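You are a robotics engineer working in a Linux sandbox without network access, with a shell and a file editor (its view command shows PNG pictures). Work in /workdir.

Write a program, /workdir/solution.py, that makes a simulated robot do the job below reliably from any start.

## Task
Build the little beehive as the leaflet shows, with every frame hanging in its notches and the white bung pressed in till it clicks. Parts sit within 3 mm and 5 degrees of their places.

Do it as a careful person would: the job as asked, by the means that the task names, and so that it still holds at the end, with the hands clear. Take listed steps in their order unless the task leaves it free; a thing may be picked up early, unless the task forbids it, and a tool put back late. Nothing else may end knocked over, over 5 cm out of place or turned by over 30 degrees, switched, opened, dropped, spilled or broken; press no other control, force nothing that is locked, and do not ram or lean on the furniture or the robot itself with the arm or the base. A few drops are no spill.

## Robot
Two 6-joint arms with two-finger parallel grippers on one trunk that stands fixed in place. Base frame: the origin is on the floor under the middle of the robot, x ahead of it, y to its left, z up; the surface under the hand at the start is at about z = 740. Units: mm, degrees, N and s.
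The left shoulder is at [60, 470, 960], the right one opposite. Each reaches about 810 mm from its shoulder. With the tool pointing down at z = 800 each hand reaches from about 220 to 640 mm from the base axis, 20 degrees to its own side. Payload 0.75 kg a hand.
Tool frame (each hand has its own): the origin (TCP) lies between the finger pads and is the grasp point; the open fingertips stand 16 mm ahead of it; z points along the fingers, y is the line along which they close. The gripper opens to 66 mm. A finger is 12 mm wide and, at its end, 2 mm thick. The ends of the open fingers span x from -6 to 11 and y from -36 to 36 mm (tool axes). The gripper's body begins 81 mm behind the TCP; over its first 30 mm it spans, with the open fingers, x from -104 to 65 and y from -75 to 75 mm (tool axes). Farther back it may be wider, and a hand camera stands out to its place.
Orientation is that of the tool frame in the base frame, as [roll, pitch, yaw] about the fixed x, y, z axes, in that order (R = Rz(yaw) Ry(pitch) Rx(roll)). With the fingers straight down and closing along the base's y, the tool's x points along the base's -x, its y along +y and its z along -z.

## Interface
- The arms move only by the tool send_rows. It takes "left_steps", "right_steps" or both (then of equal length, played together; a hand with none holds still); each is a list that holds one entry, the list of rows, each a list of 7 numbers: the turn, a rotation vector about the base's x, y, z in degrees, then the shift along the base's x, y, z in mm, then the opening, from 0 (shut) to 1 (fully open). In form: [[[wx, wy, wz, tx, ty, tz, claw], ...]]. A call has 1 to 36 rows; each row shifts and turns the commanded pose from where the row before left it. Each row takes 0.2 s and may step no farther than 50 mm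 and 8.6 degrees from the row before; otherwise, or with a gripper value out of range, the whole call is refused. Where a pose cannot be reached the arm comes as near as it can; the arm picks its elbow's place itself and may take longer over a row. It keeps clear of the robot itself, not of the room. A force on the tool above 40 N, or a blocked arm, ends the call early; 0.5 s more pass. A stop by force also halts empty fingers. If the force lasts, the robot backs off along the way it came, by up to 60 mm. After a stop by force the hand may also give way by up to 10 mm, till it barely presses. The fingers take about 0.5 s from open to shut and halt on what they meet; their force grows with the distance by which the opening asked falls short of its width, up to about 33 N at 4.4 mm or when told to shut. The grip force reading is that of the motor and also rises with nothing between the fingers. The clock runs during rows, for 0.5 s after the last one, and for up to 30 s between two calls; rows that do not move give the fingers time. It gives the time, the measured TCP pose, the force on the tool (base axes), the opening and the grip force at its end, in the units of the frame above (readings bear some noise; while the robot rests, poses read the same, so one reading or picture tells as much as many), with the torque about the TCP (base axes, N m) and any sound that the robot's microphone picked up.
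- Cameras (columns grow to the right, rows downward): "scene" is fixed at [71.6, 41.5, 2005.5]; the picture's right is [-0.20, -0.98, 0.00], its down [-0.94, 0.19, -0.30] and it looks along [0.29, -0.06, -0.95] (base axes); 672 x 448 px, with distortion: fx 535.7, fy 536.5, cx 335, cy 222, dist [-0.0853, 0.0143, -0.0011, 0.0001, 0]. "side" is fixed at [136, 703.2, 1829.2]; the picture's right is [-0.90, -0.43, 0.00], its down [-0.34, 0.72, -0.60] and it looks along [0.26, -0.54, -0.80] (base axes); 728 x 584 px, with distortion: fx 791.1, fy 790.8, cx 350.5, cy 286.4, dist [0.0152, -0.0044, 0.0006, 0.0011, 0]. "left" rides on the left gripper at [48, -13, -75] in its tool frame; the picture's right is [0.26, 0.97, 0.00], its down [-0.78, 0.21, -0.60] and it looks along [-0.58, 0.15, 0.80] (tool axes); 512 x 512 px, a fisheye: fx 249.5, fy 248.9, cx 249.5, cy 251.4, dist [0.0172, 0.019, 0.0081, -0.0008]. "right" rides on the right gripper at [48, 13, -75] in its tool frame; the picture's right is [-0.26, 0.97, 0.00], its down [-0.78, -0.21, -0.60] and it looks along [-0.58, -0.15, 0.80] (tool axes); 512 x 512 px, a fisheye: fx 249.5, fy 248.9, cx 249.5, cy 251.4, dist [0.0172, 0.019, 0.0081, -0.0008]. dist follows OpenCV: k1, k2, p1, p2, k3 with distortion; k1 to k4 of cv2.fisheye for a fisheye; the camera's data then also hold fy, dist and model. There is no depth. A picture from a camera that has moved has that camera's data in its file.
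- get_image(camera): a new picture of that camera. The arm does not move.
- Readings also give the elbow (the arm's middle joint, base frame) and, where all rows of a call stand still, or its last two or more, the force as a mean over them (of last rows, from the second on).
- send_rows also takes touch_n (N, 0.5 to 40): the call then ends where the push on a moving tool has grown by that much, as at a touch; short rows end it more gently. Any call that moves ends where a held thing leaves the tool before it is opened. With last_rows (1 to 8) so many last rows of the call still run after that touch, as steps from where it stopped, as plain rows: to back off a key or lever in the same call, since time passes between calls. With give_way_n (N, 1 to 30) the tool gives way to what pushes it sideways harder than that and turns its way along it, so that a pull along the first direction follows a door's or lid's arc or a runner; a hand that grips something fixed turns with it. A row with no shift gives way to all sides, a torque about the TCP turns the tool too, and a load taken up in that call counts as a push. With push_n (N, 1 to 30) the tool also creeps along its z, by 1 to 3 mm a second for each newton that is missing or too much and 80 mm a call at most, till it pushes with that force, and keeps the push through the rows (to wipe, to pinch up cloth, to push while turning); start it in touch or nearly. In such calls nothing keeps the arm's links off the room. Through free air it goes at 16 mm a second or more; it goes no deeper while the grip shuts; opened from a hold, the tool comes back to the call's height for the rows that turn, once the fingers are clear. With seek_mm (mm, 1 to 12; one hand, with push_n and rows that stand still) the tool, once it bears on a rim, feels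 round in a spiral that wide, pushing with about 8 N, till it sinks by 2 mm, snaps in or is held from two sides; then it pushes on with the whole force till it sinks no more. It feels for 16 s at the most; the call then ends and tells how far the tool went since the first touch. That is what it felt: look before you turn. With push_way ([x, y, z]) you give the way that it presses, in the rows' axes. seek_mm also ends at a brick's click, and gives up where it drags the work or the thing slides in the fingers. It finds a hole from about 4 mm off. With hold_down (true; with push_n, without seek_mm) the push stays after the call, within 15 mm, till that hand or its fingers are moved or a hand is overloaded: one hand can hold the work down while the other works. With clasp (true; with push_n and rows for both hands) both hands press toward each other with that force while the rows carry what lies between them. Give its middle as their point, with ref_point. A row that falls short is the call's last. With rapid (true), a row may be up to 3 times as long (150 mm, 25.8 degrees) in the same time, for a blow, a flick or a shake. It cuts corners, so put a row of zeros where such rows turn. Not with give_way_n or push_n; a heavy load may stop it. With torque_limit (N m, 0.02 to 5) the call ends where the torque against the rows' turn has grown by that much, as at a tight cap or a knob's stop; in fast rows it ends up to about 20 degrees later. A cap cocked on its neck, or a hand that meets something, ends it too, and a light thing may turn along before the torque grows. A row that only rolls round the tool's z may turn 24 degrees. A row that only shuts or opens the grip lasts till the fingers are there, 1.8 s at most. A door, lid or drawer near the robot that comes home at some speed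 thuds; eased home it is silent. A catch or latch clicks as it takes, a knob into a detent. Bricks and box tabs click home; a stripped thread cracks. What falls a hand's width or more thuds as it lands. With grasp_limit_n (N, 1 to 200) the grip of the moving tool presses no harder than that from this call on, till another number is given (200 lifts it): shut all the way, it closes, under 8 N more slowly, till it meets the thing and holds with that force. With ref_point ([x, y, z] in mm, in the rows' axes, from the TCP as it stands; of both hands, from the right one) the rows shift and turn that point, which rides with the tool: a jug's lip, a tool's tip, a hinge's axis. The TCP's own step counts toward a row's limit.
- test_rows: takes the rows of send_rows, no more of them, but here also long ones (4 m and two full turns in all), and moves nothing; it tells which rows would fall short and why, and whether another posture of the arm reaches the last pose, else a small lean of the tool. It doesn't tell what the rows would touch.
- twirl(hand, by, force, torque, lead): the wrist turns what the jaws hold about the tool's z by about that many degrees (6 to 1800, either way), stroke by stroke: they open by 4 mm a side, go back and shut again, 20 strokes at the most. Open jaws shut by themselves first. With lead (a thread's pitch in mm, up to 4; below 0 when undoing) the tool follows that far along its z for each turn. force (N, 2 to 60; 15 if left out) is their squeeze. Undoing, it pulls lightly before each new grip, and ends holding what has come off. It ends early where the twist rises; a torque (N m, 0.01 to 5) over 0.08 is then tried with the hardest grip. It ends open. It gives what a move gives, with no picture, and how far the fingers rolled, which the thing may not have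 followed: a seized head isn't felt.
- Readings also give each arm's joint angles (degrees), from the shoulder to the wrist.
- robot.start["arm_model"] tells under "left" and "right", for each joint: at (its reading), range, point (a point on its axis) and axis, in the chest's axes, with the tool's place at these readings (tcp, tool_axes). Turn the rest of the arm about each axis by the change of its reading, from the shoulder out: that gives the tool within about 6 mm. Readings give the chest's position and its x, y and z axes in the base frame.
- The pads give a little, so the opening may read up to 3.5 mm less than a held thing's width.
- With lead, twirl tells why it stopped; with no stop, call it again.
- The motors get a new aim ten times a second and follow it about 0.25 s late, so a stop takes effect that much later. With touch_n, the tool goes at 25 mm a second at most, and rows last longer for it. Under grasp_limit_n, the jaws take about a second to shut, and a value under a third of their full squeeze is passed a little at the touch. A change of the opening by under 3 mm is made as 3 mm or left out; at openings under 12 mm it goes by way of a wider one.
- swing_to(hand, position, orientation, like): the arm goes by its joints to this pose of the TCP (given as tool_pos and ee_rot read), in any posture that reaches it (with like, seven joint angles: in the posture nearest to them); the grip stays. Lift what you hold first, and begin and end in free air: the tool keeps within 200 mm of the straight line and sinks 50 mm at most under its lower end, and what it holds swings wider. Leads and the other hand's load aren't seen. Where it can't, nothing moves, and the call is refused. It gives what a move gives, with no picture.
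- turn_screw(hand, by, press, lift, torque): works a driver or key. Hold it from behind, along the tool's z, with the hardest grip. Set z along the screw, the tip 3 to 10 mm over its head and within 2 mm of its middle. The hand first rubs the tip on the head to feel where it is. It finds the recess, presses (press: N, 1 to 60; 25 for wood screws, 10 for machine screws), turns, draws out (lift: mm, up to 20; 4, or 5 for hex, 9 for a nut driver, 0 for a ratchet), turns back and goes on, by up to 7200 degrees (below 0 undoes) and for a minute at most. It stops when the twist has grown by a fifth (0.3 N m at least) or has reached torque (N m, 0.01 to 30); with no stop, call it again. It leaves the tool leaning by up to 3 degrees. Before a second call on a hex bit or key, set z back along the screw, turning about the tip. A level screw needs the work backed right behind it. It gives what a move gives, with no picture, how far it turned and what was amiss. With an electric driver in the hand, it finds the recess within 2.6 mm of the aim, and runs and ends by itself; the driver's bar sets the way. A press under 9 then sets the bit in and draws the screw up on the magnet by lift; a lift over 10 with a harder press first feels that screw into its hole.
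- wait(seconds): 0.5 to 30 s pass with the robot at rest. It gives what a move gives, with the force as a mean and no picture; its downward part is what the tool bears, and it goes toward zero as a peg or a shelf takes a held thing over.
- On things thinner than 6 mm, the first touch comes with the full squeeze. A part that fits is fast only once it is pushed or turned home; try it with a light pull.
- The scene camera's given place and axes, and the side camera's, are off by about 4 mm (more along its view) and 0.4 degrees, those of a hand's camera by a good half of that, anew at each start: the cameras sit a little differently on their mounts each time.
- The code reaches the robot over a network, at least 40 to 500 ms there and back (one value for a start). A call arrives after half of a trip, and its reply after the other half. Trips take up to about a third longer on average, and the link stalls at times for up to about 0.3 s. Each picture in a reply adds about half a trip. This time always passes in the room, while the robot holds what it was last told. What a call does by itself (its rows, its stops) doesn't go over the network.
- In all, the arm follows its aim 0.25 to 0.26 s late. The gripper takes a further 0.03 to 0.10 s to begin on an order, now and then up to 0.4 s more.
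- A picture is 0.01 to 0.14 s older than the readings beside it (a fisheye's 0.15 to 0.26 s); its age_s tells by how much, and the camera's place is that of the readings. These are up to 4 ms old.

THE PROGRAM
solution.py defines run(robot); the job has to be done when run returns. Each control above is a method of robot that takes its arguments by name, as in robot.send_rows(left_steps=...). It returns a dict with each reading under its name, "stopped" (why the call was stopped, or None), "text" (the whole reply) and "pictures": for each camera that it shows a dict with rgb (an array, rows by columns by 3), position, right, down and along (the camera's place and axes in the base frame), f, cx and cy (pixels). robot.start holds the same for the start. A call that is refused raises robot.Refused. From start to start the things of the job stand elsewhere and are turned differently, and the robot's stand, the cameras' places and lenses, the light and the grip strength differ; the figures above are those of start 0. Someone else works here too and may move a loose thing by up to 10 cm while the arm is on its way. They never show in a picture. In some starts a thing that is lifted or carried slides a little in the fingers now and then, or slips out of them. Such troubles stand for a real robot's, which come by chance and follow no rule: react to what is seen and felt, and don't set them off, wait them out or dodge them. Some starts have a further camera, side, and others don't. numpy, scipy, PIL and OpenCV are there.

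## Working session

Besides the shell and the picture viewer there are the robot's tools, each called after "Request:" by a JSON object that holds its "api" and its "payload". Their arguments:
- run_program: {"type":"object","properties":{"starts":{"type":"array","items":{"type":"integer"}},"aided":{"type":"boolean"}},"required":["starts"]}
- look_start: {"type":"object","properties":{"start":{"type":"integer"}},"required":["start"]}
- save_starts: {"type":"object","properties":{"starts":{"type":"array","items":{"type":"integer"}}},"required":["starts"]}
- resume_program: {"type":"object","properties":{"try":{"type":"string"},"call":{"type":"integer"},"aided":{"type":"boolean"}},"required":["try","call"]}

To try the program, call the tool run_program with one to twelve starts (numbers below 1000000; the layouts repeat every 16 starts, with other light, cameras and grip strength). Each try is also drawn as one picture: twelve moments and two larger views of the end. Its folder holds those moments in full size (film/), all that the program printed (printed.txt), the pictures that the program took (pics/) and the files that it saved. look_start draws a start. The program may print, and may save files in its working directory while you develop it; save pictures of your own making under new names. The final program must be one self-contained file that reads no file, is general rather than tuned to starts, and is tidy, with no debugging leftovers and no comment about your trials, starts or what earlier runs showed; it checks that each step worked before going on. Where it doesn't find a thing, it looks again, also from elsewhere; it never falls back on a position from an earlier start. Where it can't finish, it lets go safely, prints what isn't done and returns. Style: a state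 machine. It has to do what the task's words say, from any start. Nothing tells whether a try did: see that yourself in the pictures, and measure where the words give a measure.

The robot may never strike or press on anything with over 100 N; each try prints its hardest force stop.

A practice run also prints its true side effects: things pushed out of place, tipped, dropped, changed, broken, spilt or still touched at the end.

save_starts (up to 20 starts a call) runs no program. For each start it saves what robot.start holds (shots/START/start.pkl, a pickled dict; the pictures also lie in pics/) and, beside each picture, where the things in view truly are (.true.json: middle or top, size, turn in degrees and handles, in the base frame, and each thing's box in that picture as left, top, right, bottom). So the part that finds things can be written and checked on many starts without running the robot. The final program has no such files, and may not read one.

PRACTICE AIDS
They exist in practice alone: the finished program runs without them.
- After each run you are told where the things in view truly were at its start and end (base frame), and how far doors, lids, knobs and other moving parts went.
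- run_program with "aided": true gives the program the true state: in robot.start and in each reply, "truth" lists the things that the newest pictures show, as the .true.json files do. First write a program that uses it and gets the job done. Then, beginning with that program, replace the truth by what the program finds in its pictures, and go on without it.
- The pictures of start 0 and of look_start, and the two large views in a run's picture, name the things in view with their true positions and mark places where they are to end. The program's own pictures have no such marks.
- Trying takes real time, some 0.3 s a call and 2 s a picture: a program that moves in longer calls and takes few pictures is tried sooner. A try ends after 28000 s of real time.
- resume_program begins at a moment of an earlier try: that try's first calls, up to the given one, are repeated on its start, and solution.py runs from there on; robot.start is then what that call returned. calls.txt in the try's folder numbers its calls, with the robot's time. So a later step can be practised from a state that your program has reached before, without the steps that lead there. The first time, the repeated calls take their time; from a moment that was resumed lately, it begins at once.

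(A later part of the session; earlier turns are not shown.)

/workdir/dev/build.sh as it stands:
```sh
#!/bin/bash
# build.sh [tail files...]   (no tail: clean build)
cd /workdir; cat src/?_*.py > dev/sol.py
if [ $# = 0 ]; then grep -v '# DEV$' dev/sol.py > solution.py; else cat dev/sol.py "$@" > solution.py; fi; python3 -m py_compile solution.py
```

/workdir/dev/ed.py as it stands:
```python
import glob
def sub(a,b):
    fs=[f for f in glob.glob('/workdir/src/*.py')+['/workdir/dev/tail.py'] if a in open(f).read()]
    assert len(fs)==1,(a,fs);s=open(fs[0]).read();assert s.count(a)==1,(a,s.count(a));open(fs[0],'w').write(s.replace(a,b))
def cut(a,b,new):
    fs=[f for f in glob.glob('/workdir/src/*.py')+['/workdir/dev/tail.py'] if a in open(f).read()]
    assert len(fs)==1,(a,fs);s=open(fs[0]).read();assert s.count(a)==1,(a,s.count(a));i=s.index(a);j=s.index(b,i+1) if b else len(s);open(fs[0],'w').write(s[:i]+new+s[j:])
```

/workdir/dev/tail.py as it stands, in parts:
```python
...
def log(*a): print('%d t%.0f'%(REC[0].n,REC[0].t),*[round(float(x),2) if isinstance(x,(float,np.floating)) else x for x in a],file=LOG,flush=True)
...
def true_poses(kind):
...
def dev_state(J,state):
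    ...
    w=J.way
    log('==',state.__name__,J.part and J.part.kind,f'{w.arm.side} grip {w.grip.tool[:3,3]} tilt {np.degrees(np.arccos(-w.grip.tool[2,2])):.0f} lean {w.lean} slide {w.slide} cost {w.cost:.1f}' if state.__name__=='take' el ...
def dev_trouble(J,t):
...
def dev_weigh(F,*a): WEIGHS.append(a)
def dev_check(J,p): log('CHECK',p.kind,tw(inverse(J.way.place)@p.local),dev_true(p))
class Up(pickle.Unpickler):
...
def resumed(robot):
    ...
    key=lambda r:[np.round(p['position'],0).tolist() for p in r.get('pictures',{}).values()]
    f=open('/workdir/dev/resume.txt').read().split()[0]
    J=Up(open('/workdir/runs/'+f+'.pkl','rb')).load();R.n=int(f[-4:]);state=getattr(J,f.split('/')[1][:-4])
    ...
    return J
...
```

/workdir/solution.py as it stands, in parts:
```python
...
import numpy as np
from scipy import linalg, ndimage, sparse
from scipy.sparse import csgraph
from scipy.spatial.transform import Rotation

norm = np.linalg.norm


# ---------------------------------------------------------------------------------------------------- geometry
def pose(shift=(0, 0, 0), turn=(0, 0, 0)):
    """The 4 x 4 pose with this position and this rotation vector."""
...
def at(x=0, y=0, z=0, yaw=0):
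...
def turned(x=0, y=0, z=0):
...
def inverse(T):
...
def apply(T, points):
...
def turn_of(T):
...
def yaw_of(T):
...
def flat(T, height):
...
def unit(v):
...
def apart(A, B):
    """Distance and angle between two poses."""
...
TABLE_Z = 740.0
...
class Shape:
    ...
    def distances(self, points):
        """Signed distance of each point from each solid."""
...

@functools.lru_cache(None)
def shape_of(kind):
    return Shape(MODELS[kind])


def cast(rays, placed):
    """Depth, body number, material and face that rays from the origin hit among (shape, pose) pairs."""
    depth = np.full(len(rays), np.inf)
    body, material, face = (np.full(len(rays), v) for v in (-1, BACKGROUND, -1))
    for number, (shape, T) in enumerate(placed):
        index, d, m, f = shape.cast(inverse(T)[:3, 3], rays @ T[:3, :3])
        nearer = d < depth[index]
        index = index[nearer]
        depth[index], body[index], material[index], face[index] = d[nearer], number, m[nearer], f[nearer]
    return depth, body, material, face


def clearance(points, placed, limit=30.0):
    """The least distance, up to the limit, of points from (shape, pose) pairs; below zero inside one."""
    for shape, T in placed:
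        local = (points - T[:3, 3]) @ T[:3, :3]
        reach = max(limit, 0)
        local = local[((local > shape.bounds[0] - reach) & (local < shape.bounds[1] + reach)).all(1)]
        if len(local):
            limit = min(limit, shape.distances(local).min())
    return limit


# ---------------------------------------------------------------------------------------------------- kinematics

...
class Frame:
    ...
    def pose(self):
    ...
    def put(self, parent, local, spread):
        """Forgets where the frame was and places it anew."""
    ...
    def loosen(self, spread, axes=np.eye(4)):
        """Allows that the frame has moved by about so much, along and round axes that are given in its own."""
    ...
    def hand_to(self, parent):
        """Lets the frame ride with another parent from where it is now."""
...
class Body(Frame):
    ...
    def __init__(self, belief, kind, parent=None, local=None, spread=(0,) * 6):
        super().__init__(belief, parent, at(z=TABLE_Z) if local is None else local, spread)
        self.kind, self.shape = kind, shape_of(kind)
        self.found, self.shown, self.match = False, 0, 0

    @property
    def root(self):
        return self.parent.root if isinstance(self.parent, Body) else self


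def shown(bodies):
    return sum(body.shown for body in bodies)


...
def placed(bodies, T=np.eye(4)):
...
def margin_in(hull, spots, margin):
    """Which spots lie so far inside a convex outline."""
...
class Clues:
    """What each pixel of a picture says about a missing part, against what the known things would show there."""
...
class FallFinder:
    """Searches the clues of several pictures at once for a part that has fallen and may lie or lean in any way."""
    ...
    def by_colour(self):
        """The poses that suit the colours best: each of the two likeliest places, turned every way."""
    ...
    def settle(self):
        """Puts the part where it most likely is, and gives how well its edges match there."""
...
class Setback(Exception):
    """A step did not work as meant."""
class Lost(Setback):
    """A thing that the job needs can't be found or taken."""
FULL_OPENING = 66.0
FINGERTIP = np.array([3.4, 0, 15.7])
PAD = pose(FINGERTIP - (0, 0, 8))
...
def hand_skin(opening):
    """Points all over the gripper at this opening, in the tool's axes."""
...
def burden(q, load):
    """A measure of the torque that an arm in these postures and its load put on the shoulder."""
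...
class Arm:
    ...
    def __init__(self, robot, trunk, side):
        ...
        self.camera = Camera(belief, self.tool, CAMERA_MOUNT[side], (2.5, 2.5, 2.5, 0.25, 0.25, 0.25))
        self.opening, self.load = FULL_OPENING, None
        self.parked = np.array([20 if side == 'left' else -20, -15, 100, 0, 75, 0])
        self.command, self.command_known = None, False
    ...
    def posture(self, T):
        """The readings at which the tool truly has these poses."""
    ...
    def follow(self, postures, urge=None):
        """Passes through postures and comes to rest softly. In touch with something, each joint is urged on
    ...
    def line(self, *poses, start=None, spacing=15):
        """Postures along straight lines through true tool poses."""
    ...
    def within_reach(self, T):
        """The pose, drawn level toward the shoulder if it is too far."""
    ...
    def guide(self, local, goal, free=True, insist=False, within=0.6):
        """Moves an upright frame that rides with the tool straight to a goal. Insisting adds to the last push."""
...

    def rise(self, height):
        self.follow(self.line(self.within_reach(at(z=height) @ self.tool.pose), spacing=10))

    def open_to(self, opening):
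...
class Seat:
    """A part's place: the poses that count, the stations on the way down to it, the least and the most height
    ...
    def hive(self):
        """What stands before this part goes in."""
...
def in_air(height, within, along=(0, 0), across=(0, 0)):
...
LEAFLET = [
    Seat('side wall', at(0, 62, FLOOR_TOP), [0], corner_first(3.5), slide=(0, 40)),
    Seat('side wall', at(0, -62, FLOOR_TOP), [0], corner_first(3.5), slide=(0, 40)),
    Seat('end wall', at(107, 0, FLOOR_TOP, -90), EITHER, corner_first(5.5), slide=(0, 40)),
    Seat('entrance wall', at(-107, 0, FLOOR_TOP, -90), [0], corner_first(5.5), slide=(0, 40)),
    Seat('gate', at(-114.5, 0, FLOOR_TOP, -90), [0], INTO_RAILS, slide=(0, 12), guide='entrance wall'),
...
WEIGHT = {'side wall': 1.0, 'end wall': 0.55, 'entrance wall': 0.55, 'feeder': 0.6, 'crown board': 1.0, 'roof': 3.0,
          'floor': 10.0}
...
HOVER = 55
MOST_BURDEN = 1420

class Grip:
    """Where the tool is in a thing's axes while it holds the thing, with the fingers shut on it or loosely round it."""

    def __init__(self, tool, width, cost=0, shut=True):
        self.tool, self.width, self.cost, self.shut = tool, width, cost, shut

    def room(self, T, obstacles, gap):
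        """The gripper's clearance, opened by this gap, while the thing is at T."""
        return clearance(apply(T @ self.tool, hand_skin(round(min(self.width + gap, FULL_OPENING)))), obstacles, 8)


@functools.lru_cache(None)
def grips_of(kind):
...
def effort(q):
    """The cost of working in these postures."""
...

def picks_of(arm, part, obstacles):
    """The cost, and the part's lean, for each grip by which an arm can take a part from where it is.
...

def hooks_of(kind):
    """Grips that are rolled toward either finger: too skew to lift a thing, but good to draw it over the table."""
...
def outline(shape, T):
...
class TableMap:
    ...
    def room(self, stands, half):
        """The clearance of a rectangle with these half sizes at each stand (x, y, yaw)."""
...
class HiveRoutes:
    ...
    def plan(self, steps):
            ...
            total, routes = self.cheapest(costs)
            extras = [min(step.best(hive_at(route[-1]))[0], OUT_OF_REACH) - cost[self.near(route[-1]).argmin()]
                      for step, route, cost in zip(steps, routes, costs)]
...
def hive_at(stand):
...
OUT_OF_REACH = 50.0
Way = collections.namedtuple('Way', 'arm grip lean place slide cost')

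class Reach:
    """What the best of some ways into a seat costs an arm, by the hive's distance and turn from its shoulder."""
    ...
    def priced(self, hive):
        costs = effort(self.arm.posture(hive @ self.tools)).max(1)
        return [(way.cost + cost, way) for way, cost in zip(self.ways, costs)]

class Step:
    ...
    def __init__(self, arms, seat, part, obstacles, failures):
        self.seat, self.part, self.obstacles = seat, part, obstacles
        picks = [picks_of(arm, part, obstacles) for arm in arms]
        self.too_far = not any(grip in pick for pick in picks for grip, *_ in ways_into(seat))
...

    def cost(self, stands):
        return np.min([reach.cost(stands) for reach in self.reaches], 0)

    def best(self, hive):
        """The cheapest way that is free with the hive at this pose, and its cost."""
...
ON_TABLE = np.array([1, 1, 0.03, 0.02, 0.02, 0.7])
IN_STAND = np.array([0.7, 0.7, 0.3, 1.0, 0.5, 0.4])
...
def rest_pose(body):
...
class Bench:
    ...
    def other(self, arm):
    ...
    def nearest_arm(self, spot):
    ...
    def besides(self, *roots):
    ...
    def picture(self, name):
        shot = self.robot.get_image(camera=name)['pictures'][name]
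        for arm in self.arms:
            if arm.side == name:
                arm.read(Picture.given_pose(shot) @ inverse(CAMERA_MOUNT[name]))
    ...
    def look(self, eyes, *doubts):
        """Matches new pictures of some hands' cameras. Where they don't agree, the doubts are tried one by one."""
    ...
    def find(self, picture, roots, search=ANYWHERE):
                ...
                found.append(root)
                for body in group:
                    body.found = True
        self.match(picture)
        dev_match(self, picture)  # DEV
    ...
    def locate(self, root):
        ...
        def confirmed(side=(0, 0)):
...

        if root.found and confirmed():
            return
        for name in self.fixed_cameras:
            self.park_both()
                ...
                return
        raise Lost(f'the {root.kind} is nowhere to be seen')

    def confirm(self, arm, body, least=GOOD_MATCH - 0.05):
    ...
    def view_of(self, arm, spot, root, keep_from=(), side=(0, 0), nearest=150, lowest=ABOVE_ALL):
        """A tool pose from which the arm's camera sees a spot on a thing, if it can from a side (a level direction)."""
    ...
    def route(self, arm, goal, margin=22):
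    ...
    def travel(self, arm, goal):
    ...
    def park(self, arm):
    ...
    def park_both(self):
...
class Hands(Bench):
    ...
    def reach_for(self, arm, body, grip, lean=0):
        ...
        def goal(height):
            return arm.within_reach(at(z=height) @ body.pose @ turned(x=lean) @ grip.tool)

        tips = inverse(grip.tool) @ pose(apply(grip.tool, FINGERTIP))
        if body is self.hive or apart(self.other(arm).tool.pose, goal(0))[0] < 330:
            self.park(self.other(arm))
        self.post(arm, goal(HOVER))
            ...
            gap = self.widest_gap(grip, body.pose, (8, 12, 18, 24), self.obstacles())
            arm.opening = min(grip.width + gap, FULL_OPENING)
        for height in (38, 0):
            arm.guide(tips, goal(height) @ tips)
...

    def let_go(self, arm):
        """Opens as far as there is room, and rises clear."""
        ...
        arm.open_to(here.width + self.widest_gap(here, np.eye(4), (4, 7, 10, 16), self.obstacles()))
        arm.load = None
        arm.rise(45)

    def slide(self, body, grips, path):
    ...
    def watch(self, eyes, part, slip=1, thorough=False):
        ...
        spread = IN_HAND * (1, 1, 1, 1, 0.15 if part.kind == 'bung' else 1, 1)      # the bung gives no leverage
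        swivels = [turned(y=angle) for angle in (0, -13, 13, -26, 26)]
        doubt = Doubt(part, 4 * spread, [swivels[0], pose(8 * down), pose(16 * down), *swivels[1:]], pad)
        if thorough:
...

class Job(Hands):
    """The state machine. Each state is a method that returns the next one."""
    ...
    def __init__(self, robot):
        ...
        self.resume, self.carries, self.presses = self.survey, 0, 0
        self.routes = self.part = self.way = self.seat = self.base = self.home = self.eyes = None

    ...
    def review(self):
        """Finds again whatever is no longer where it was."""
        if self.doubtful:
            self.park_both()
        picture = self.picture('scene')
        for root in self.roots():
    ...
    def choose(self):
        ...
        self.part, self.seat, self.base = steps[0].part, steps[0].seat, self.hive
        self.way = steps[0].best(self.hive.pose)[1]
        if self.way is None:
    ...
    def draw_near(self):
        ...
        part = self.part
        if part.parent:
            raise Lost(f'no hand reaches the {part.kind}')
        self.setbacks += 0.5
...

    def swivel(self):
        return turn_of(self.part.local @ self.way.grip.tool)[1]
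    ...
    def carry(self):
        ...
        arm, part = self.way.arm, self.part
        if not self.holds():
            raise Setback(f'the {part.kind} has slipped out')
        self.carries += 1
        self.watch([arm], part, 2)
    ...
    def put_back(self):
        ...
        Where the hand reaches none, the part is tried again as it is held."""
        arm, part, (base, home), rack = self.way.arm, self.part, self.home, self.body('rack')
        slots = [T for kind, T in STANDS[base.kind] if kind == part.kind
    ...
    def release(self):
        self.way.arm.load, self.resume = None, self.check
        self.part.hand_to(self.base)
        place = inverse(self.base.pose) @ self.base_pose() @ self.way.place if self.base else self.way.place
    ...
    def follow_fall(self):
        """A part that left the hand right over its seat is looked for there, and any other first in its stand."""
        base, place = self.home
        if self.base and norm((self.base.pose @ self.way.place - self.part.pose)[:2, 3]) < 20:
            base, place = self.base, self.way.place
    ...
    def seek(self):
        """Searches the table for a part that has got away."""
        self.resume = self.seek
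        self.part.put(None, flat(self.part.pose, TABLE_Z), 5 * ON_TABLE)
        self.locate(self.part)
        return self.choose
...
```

```bash
cd /workdir/dev; export OMP_NUM_THREADS=1 OPENBLAS_NUM_THREADS=1; cat > /tmp/e.py <<'E'
import sys;sys.path.insert(0,'/workdir/dev')
from ed import *
sub("from scipy import linalg, ndimage, sparse\n","from scipy import linalg, ndimage, sparse, spatial\n")
sub("""        self.kind, self.shape = kind, shape_of(kind)
        self.found, self.shown, self.match = False, 0, 0
""","""        self.kind, self.shape, self.home = kind, shape_of(kind), (self.parent, self.local)
        self.found, self.fallen, self.shown, self.match = False, False, 0, 0
""")
sub("""        return self.parent.root if isinstance(self.parent, Body) else self
""","""        return self.parent.root if isinstance(self.parent, Body) else self

    def lifted(self, T, height):
        \"\"\"A part is drawn out of its slot along its own z, and picked straight up if it has fallen.\"\"\"
        return at(z=height) @ T if self.fallen else T @ at(z=height)
""")
sub("norm = np.linalg.norm\n","norm = np.linalg.norm\nUP = np.array([0, 0, 1.0])\n")
# arm
sub("self.opening, self.load = FULL_OPENING, None\n","self.opening, self.load, self.grip, self.way_out = FULL_OPENING, None, None, UP\n")
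sub("""    def rise(self, height):
        self.follow(self.line(self.within_reach(at(z=height) @ self.tool.pose), spacing=10))
""","""    def rise(self, distance, direction=UP):
        self.follow(self.line(self.within_reach(pose(distance * direction) @ self.tool.pose), spacing=10))

    def holds(self):
        return self.width > max(self.grip.width - 5, 0.5)
""")
# grips
cut('class Grip:','    def room(self, T, obstacles, gap)','''class Grip:
    """Where the tool is in a thing's axes while it holds the thing, with the fingers shut on it or loosely round it,
    and from which side it comes there."""

    def __init__(self, tool, width, cost=0, shut=True, side=UP):
        self.tool, self.width, self.cost, self.shut, self.side = tool, width, cost, shut, side

    def skin(self, gap):
        return apply(self.tool, hand_skin(round(min(self.width + gap, FULL_OPENING))))

''')
sub("return clearance(apply(T @ self.tool, hand_skin(round(min(self.width + gap, FULL_OPENING)))), obstacles, 8)","""return clearance(apply(T, self.skin(gap)), obstacles, 8)

    def hover(self, body, height=HOVER):
        \"\"\"The shift that takes the hand so far off a thing.\"\"\"
        return pose(height * body.pose[:3, :3] @ self.side)""")
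sub('''@functools.lru_cache(None)
def ways_into(seat):''','''@functools.lru_cache(None)
def pinches_of(kind):
    """Grips, from any side, on any bit of a part that fits between the fingers; for a part that has fallen."""
    shape, rng, pinches = shape_of(kind), np.random.default_rng(0), []
    pad = FINGERTIP - np.array(list(itertools.product(range(-5, 6, 2), [0], range(1, 20, 2))))
    for solid, axis in rng.choice(np.argwhere(shape.half < 25), 20000):
        across, is_round = np.eye(3)[axis], shape.round[solid]
        spot = shape.middle[solid] + shape.half[solid] * rng.uniform(-1, 1, 3) * (1 - across) * (UP if is_round else 1)
        tool = (at(*spot, is_round * rng.uniform(0, 360)) @ turned(*np.cross((0, 90, 0), across))
                @ turned(y=rng.uniform(0, 360)) @ pose(rng.uniform(4, 9) * UP - FINGERTIP))
        contact = 4 * (shape.distances(apply(tool, pad))[:, solid] < 0).sum()
        lever = norm(spot - shape.mass_centre) * WEIGHT.get(kind, 0.4)
        pinch = Grip(tool, 2 * shape.half[solid, axis], (80 + lever) / max(contact, 1), side=-tool[:3, 2])
        if contact > 35 and pinch.room(np.eye(4), [(shape, np.eye(4))], 5) > 0.8:
            pinches.append(pinch)
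    return pinches


@functools.lru_cache(None)
def grips_beside(pinch, kind):
    """The grips that leave room for another hand that holds a part by this pinch, and what their tightness costs."""
    holder = spatial.cKDTree(pinch.skin(6))
    rooms = {grip: min(holder.query(grip.skin(gap) + height * UP)[0].min() for gap, height in ((14, 0), (50, 45)))
             for grip in grips_of(kind)}
    return {grip: (25 / room) ** 2 for grip, room in rooms.items() if room > 10}


@functools.lru_cache(None)
def ways_into(seat):''')
cut('def picks_of(arm, part, obstacles):','def hooks_of(','''# What taking a part by some grip costs, how the part leans then, and the pinch by which the other hand holds it out.
Pick = collections.namedtuple('Pick', 'cost lean pinch', defaults=(np.inf, 0, None))


def direct_picks(arm, part, grips, obstacles):
    """The pick for each of these grips by which an arm can take a part from where it is.
    A wall that is too far away can be tipped toward the arm in its rack."""
    tools, picks = np.array([grip.tool for grip in grips]), {}
    in_rack = part.root.kind == 'rack'
    lift = 25 if in_rack or part.root.kind in ('block', part.kind) else 100
    for lean in (0, -7, 7, -13, 13) if in_rack else (0,):
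        T = part.pose @ turned(x=lean)
        low, high = (arm.posture(part.lifted(T, height) @ tools) for height in (0, lift))
        costs = np.maximum(effort(low), effort(high)) / 2 + (lean / 8) ** 2
        if not part.parent:
            costs[burden(low, part) > MOST_BURDEN] = np.inf
        for grip, cost in zip(grips, costs):
            if (cost < picks.get(grip, Pick()).cost and grip.room(T, obstacles, 12 + 3.5 * abs(lean)) > 1.5
                    and grip.room(grip.hover(part) @ T, obstacles, FULL_OPENING) > 6):
                picks[grip] = Pick(cost, lean)
    return picks


def picks_of(arms, part, obstacles, failures):
    """Each arm's picks by grip. A fallen part can also be pinched by the other hand, and be taken over from it."""
    picks = [direct_picks(arm, part, grips_of(part.kind), obstacles) for arm in arms]
    for giver, taker in zip(arms, reversed(picks)) if part.fallen else ():
        pinches = direct_picks(giver, part, pinches_of(part.kind), obstacles)
        failed = [pinch.tool for pinch in pinches if failures[giver, pinch]]
        costs = {pinch: pinch.cost + pick.cost + sum(sum(apart(pinch.tool, T)) < 40 for T in failed)
                 for pinch, pick in pinches.items()}
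        for pinch in sorted(costs, key=costs.get)[:40]:
            for grip, tightness in grips_beside(pinch, part.kind).items():
                handed = Pick(1 + costs[pinch] + tightness, 0, pinch)
                taker[grip] = min(taker.get(grip, handed), handed, key=lambda pick: pick.cost)
    return picks


''')
# plan
sub("'arm grip lean place slide cost')","'arm grip pick place slide cost')")
cut("        picks = [picks_of(arm, part, obstacles) for arm in arms]","    def cost(self, stands):\n        return np.min(",'''        picks = picks_of(arms, part, obstacles, failures)
        self.too_far = not any(grip in own for own in picks for grip, *_ in ways_into(seat))
        if self.too_far:        # it will be drawn nearer first
            nearest = min(arms, key=lambda arm: apart(arm.shoulder.pose, part.pose)[0])
            picks = [dict.fromkeys(grips_of(part.kind) if arm is nearest else [], Pick(0)) for arm in arms]
        ways = [[Way(arm, grip, own[grip], place, slide, cost + own[grip].cost + failures[arm, grip])
                 for grip, place, slide, cost in ways_into(seat) if grip in own] for arm, own in zip(arms, picks)]
        self.reaches = [Reach(arm, seat, own) for arm, own in zip(arms, ways) if own]

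''')
cut("    def best(self, hive):","\n\n# ----" if 0 else None,'''    def free_ways(self, hive):
        """The ways that are free with the hive at this pose, the cheapest first."""
        part, built = self.part, [(shape, hive @ T) for shape, T in self.seat.hive]
        for way in sorted((way for reach in self.reaches for way in reach.priced(hive)), key=lambda way: way.cost):
            first = way.pick.pinch or way.grip
            if (way.cost < np.inf and way.grip.room(hive @ at(z=way.slide) @ way.place, self.obstacles, 8) > 5
                    and (self.too_far or part.root.kind == 'floor' or first.room(part.pose, built, 24) > 5
                         and first.room(first.hover(part) @ part.pose, built, FULL_OPENING) > 5)):
                yield way

    def least_cost(self, hive):
        return min(next((way.cost for way in self.free_ways(hive)), np.inf), OUT_OF_REACH)
''')
sub("return [(way.cost + cost, way) for way, cost in zip(self.ways, costs)]","return [way._replace(cost=way.cost + cost) for way, cost in zip(self.ways, costs)]")
sub("min(step.best(hive_at(route[-1]))[0], OUT_OF_REACH)","step.least_cost(hive_at(route[-1]))")
# bench
sub("""                for body in group:
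                    body.found = True
""","""                for body in group:
                    body.found, root.fallen = True, False
""")
sub("""        if root.found and confirmed():
            return
""","""        last = root.pose
        if self.trace(root) if root.fallen else root.found and confirmed():
            return
""")
sub("""        raise Lost(f'the {root.kind} is nowhere to be seen')
""","""        root.local, root.fallen = last, any(seat.kind == root.kind for seat in LEAFLET)
        raise Lost(f'the {root.kind} is nowhere to be seen')

    def trace(self, part):
        \"\"\"Searches round where a fallen part was, with one more view each time, till it is clear how it lies.\"\"\"
        part.found, finder = False, FallFinder(part, self.besides(part), self.rng)
        self.park_both()
        for picture in map(self.picture, self.fixed_cameras):
            self.match(picture)
            finder.clues.append(Clues(picture, finder.others, self.table))
        part.local = finder.by_colour()[0]
        for number, bearing in enumerate((90, -90, 0, 45, -45, 120, -120)):
            spot = (part.pose @ part.shape.centre)[:3, 3]
            side = apply(turned(z=bearing), unit(self.nearest_arm(spot).shoulder.pose[:3, 3] - spot))
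            arm = self.nearest_arm(spot + 150 * side)
            self.post(arm, self.view_of(arm, spot, part, side=2 * side[:2], nearest=150 + int(part.shape.size / 4)))
            for body in self.besides(self.hive):
                knocked = clearance(spot[None], placed([body]), 100) < 100
                body.loosen(3 * knocked * (IN_STAND if body.parent else ON_TABLE))
            finder.clues.append(Clues(self.look([arm]), finder.others, self.table))
            match = finder.settle() if number else 0
            dev_trace(self, finder, match)  # DEV
            if number > 1 and match > 0.76 - 0.03 * number:
                part.found = True
                self.note_rest(part)
                break
        return part.found

    def note_rest(self, part):
        \"\"\"A fallen part may stand on the table like any other, or rest on the hive and ride with it.\"\"\"
        if max(apart(part.pose, rest_pose(part))) < 2.5:
            part.put(None, flat(part.pose, TABLE_Z), ON_TABLE)
            part.fallen = False
        elif margin_in(outline(self.hive.shape, self.hive.pose), apply(part.pose, part.shape.edge)[:, :2], 2).any():
            part.hand_to(self.hive)
""".replace("apart(part.pose, rest_pose(part))","apart(part.pose, flat(part.pose, TABLE_Z))"))
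# hands
sub("return arm.within_reach(at(z=height) @ body.pose @ turned(x=lean) @ grip.tool)","return arm.within_reach(grip.hover(body, height) @ body.pose @ turned(x=lean) @ grip.tool)")
sub("""        if body is self.hive or apart(self.other(arm).tool.pose, goal(0))[0] < 330:
""","""        if body is self.hive or not self.other(arm).load and apart(self.other(arm).tool.pose, goal(0))[0] < 330:
""")
sub("""            arm.opening = min(grip.width + gap, FULL_OPENING)
""","""            arm.opening = min(grip.width + min(gap, 14 if self.other(arm).load else gap), FULL_OPENING)
        arm.way_out = grip.hover(body, 1)[:3, 3]
""")
sub("""        \"\"\"Opens as far as there is room, and rises clear.\"\"\"""","""        \"\"\"Opens as far as there is room, and draws the fingers clear.\"\"\"""")
sub("""        arm.load = None
        arm.rise(45)
""","""        way_out, arm.way_out, arm.load = arm.way_out, UP, None
        arm.rise(45, way_out)
""")
sub("""    def let_go(self, arm):""","""    def grasp(self, arm, part, grip, lean=0):
        \"\"\"Shuts a hand on a part, which squares itself between the pads and rides with the tool from then on.\"\"\"
        self.failures[arm, grip] += 1
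        self.reach_for(arm, part, grip, lean)
        self.shut_on(arm, part, grip)
        if part.parent is not self.hive and not part.fallen:
            part.home = part.parent, flat(part.local, part.local[2, 3])
        part.root.loosen(ON_TABLE)
        skew = inverse(arm.tool.pose @ PAD) @ part.pose @ turned(x=lean) @ grip.tool @ PAD
        squared = pose(skew[:3, 3] * (1, 0, 1), turn_of(skew) * (0, 1, 0))
        part.put(arm.tool, PAD @ squared @ inverse(grip.tool @ PAD), (0.05,) * 6)
        part.loosen((0, 0.3, 0, 0.5, 0, 0.5), grip.tool @ PAD)
        arm.load, arm.grip, arm.way_out, arm.clicks = part, grip, UP, 0

    def let_go(self, arm):""")
sub("""        swivels = [turned(y=angle) for angle in (0, -13, 13, -26, 26)]
""","""        swivels = [turned(y=angle) for angle in sorted(range(-91, 92, 13), key=abs) if abs(angle) < 30 or part.fallen]
""")
# job
sub("self.routes = self.part = self.way = self.seat = self.base = self.home = self.eyes = None","self.routes = self.part = self.way = self.ways = self.seat = self.base = self.eyes = self.last_held = None")
sub("""        if self.doubtful:
            self.park_both()
""","""        self.doubtful = [root for root in self.doubtful if not root.parent]
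        if self.doubtful:
            self.park_both()
""")
cut("        self.way = steps[0].best(self.hive.pose)[1]","    # ----","""        return self.begin(steps[0].free_ways(self.hive.pose))

    def begin(self, ways):
        \"\"\"Sets out on the first of some ways. If that has the part handed over, the others are kept in reserve.\"\"\"
        self.way = next(ways, None)
        if not self.way:
            raise Lost(f'no hand can bring the {self.part.kind} to its place')
        if not self.way.pick.pinch:
            return self.take
        self.ways = [way for way in (self.way, *ways) if way.arm is self.way.arm]
        return self.pick_up

""")
sub("""        if part.parent:
            raise Lost(f'no hand reaches the {part.kind}')""","""        if part.parent or part.fallen:
            raise Lost(f'no hand can get hold of the {part.kind}')""")
cut("        for arm in self.arms:\n            efforts = {grip","    def swivel(self):",'''        for arm, picks in zip(self.arms, picks_of(self.arms, part, obstacles, self.failures)):
            efforts = {grip: effort(arm.posture(places @ grip.tool)) for grip in grips_of(part.kind)}
            unhandy = 2 * np.minimum(list(efforts.values()), 2).mean(0) + (30 / np.clip(room, 1, 60)) ** 2
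            for grip, pick in picks.items():
                costs = grip.cost + pick.cost + self.failures[arm, grip] + efforts[grip] + unhandy
                options += [Way(arm, grip, pick, places[i], 0, costs[i]) for i in np.argsort(costs)[:30]]
        self.seat, self.base = Seat(part.kind, np.eye(4), [0], [in_air(20, 3)]), None
        return self.begin(way for way in sorted(options, key=lambda way: way.cost)
                          if way.cost < 30 and way.grip.room(way.place, obstacles, 16) > 5)

    # ------------------------------------------------------------------------------------------------ fitting a part

    def pick_up(self):
        """Lifts a fallen part with the other hand, by whatever bit of it can be pinched."""
        giver, part = self.other(self.way.arm), self.part
        self.grasp(giver, part, self.way.pick.pinch)
        self.resume = self.hold_out
        for height in (10, 25, 50):
            self.watch([giver], part, 3)
            giver.rise(height)
        return self.hold_out

    def hold_out(self):
        """Holds the part out between the arms, turned so that the fitting hand can take it by its handle."""
        taker, giver, part = self.way.arm, self.other(self.way.arm), self.part
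        if not giver.holds():
            raise Setback(f'the {part.kind} has slipped out')
        self.watch([giver], part, 3)
        self.park(taker)
        spots = self.rng.uniform(*MEETING_ROOM, (6000, 3))
        turns = Rotation.from_quat(self.rng.normal(size=(len(spots), 4))).as_rotvec(degrees=True)
        poses = np.array(list(map(pose, spots, turns))) @ inverse(part.shape.centre)
        tightness = grips_beside(Grip(inverse(part.local), giver.grip.width), part.kind)
        holding, options = effort(giver.posture(poses @ inverse(part.local))) - poses[:, 2, 2] / 4, []
        for way in self.ways:
            costs = holding + sum(effort(taker.posture(poses @ at(z=z) @ way.grip.tool)) for z in (0, 2 * HOVER))
            costs += way.cost - way.pick.cost + tightness.get(way.grip, np.inf) + self.failures[taker, way.grip]
            options.append((costs.min(), way, poses[costs.argmin()]))
        cost, self.way, meeting = min(options, key=lambda option: option[0])
        if cost == np.inf:
            raise Lost(f'the {part.kind} is held so that it cannot be handed over')
        self.travel(giver, meeting @ inverse(part.local))
        self.post(taker, meeting @ at(z=2 * HOVER) @ self.way.grip.tool)
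        if not self.watch([taker, giver], part, 3):
            raise Setback(f'the {part.kind} has shifted in the fingers')
        return self.take

    def take(self):
        arm, giver, part = self.way.arm, self.other(self.way.arm), self.part
        self.grasp(arm, part, self.way.grip, self.way.pick.lean)
        lift = part.lifted(part.pose, 22) @ inverse(part.pose)
        part.fallen, self.resume, self.carries, self.presses = False, self.carry, 0, 0
        if giver.load:
            giver.load, giver.way_out = None, -giver.tool.pose[:3, 2]
            self.let_go(giver)
            self.park(giver)
        self.watch([arm], part, 2)
        arm.guide(part.local, lift @ part.pose)
        return self.carry

''')
sub("""        if not self.holds():
            raise Setback(f'the {part.kind} has slipped out')
        self.carries""","""        if not arm.holds():
            raise Setback(f'the {part.kind} has slipped out')
        self.carries""")
sub("if not self.holds():","if not arm.holds():")
sub("self.way.arm, self.part, self.home, self.body('rack')","self.way.arm, self.part, self.part.home, self.body('rack')")
sub("""        self.way.arm.load, self.resume = None, self.check
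""","""        self.way.arm.load, self.resume, self.last_held = None, self.check, self.part.pose
""")
sub("""        base, place = self.home
""","""        (base, place), self.last_held = self.part.home, self.part.pose
""")
sub("""        self.resume = self.seek
        self.part.put(None, flat(self.part.pose, TABLE_Z), 5 * ON_TABLE)
""","""        self.resume, self.part.fallen = self.seek, True
        self.part.put(None, self.last_held, 5 * ON_TABLE)
""")
sub("""class Job(Hands):""","""MEETING_ROOM = (330, -100, TABLE_Z + 270), (520, 100, TABLE_Z + 360)


class Job(Hands):""")
sub("lean {w.lean}","lean {w.pick.lean}")
sub("def dev_check(J,p)","""def dev_trace(J,F,m):
    p=F.part;log('TRACE',p.kind,m,(p.pose@p.shape.centre)[:3,3],'z',p.pose[:3,2],'yaw %.0f tilt %.0f'%(yaw_of(p.pose),np.degrees(np.arccos(p.pose[2,2]))),[(t['centre'],t['yaw'],t['tilt']) for T,t in true_poses(p.kind) if t['tilt']>1 or p.kind!='frame'])
def dev_check(J,p)""")
E
python3 /tmp/e.py; ./build.sh dev/tail.py; grep -n "self.seat.poses\|seat.axes\|self.axes" ../src/*.py; python3 -m pyflakes ../solution.py 2>&1 | head
```

```text
../src/g_grips.py:17:        self.kind, self.axes, self.poses = kind, place, [place @ turned(z=yaw) for yaw in yaws]
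../src/g_grips.py:27:        return [(s, self.axes @ offset(s) @ inverse(self.axes) @ place) for s in stations]
../src/k_job.py:246:        spots = np.array([self.seat.poses[0][:3, 3] + (0, seat.poses[0][1, 3], 0) for _, seat in guides])
python3.13: No module named pyflakes
```

```bash
cd /workdir; ls; ls src dev dev/bak; wc -l src/*.py solution.py dev/bak/solution_043.py; cat dev/build.sh; nproc; free -g
```

```text
__pycache__
dev
pics
runs
shots
solution.py
src
start0
dev:
a.png
b.png
b1.py
b2.py
ba.pkl
bak
bg.py
bi.py
bu.py
build.sh
bw.py
c1.py
chaos.py
chaos2.py
ck.py
co.npy
co.py
co2.py
cq.py
d1.py
d2.py
d3.py
d4.py
dr.py
dr0.py
dr2.py
dr3.py
dr4.py
dr5.py
drops
drops.py
e1.py
e2.py
e3.py
e4.py
e5.py
e6.py
ed.py
f1.py
f2.py
fin.py
fit0.py
fr.py
fr2.py
fr3.py
g1.py
g2.py
g3.py
g4.py
geo0.py
gl
hull.npy
jl
k1.py
k2.py
kin.py
l1.py
lat.py
lat2.py
lg
lk
log.txt
m0.png
m1.png
m2.py
mk.py
mo.png
mo.py
mod0.py
mont.py
mot0.py
mv.py
of.py
of2.py
of3.py
ov.py
p1.py
p2.py
params.json
pl.py
plot.py
probe.py
q1.py
q2.py
r1.py
r10.py
r2.py
r3.py
r4.py
r5.py
r6.py
r7.py
r8.py
r9.py
rc.py
rec.py
resume.txt
rp.py
rs
rt.py
rw.py
sh.py
sim.py
sl.py
slice.py
sm.py
sn.py
sol.py
st.py
st2.py
t.py
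t1.py
t2.py
t3.py
t4.py
t5.py
t6.py
tab.py
tail.py
tr.py
v.py
w1.py
w2.py
w3.py
w4.py
w5.py
w6.py
z.py
zoom.py

dev/bak:
solution_043.py
src_043
src_wip

src:
a_base.py
b_kit.py
c_belief.py
d_sight.py
e_find.py
f_arm.py
g_grips.py
h_plan.py
i_bench.py
j_hands.py
k_job.py
    89 src/a_base.py
   197 src/b_kit.py
   165 src/c_belief.py
   314 src/d_sight.py
   283 src/e_find.py
   276 src/f_arm.py
   221 src/g_grips.py
   167 src/h_plan.py
   355 src/i_bench.py
   178 src/j_hands.py
   451 src/k_job.py
  2781 solution.py
  2386 dev/bak/solution_043.py
  7863 total
#!/bin/bash
# build.sh [tail files...]   (no tail: clean build)
cd /workdir; cat src/?_*.py > dev/sol.py
if [ $# = 0 ]; then grep -v '# DEV$' dev/sol.py > solution.py; else cat dev/sol.py "$@" > solution.py; fi; python3 -m py_compile solution.py
2
               total        used        free      shared  buff/cache   available
Mem:               3           0           3           0           0           3
Swap:              0           0           0
```

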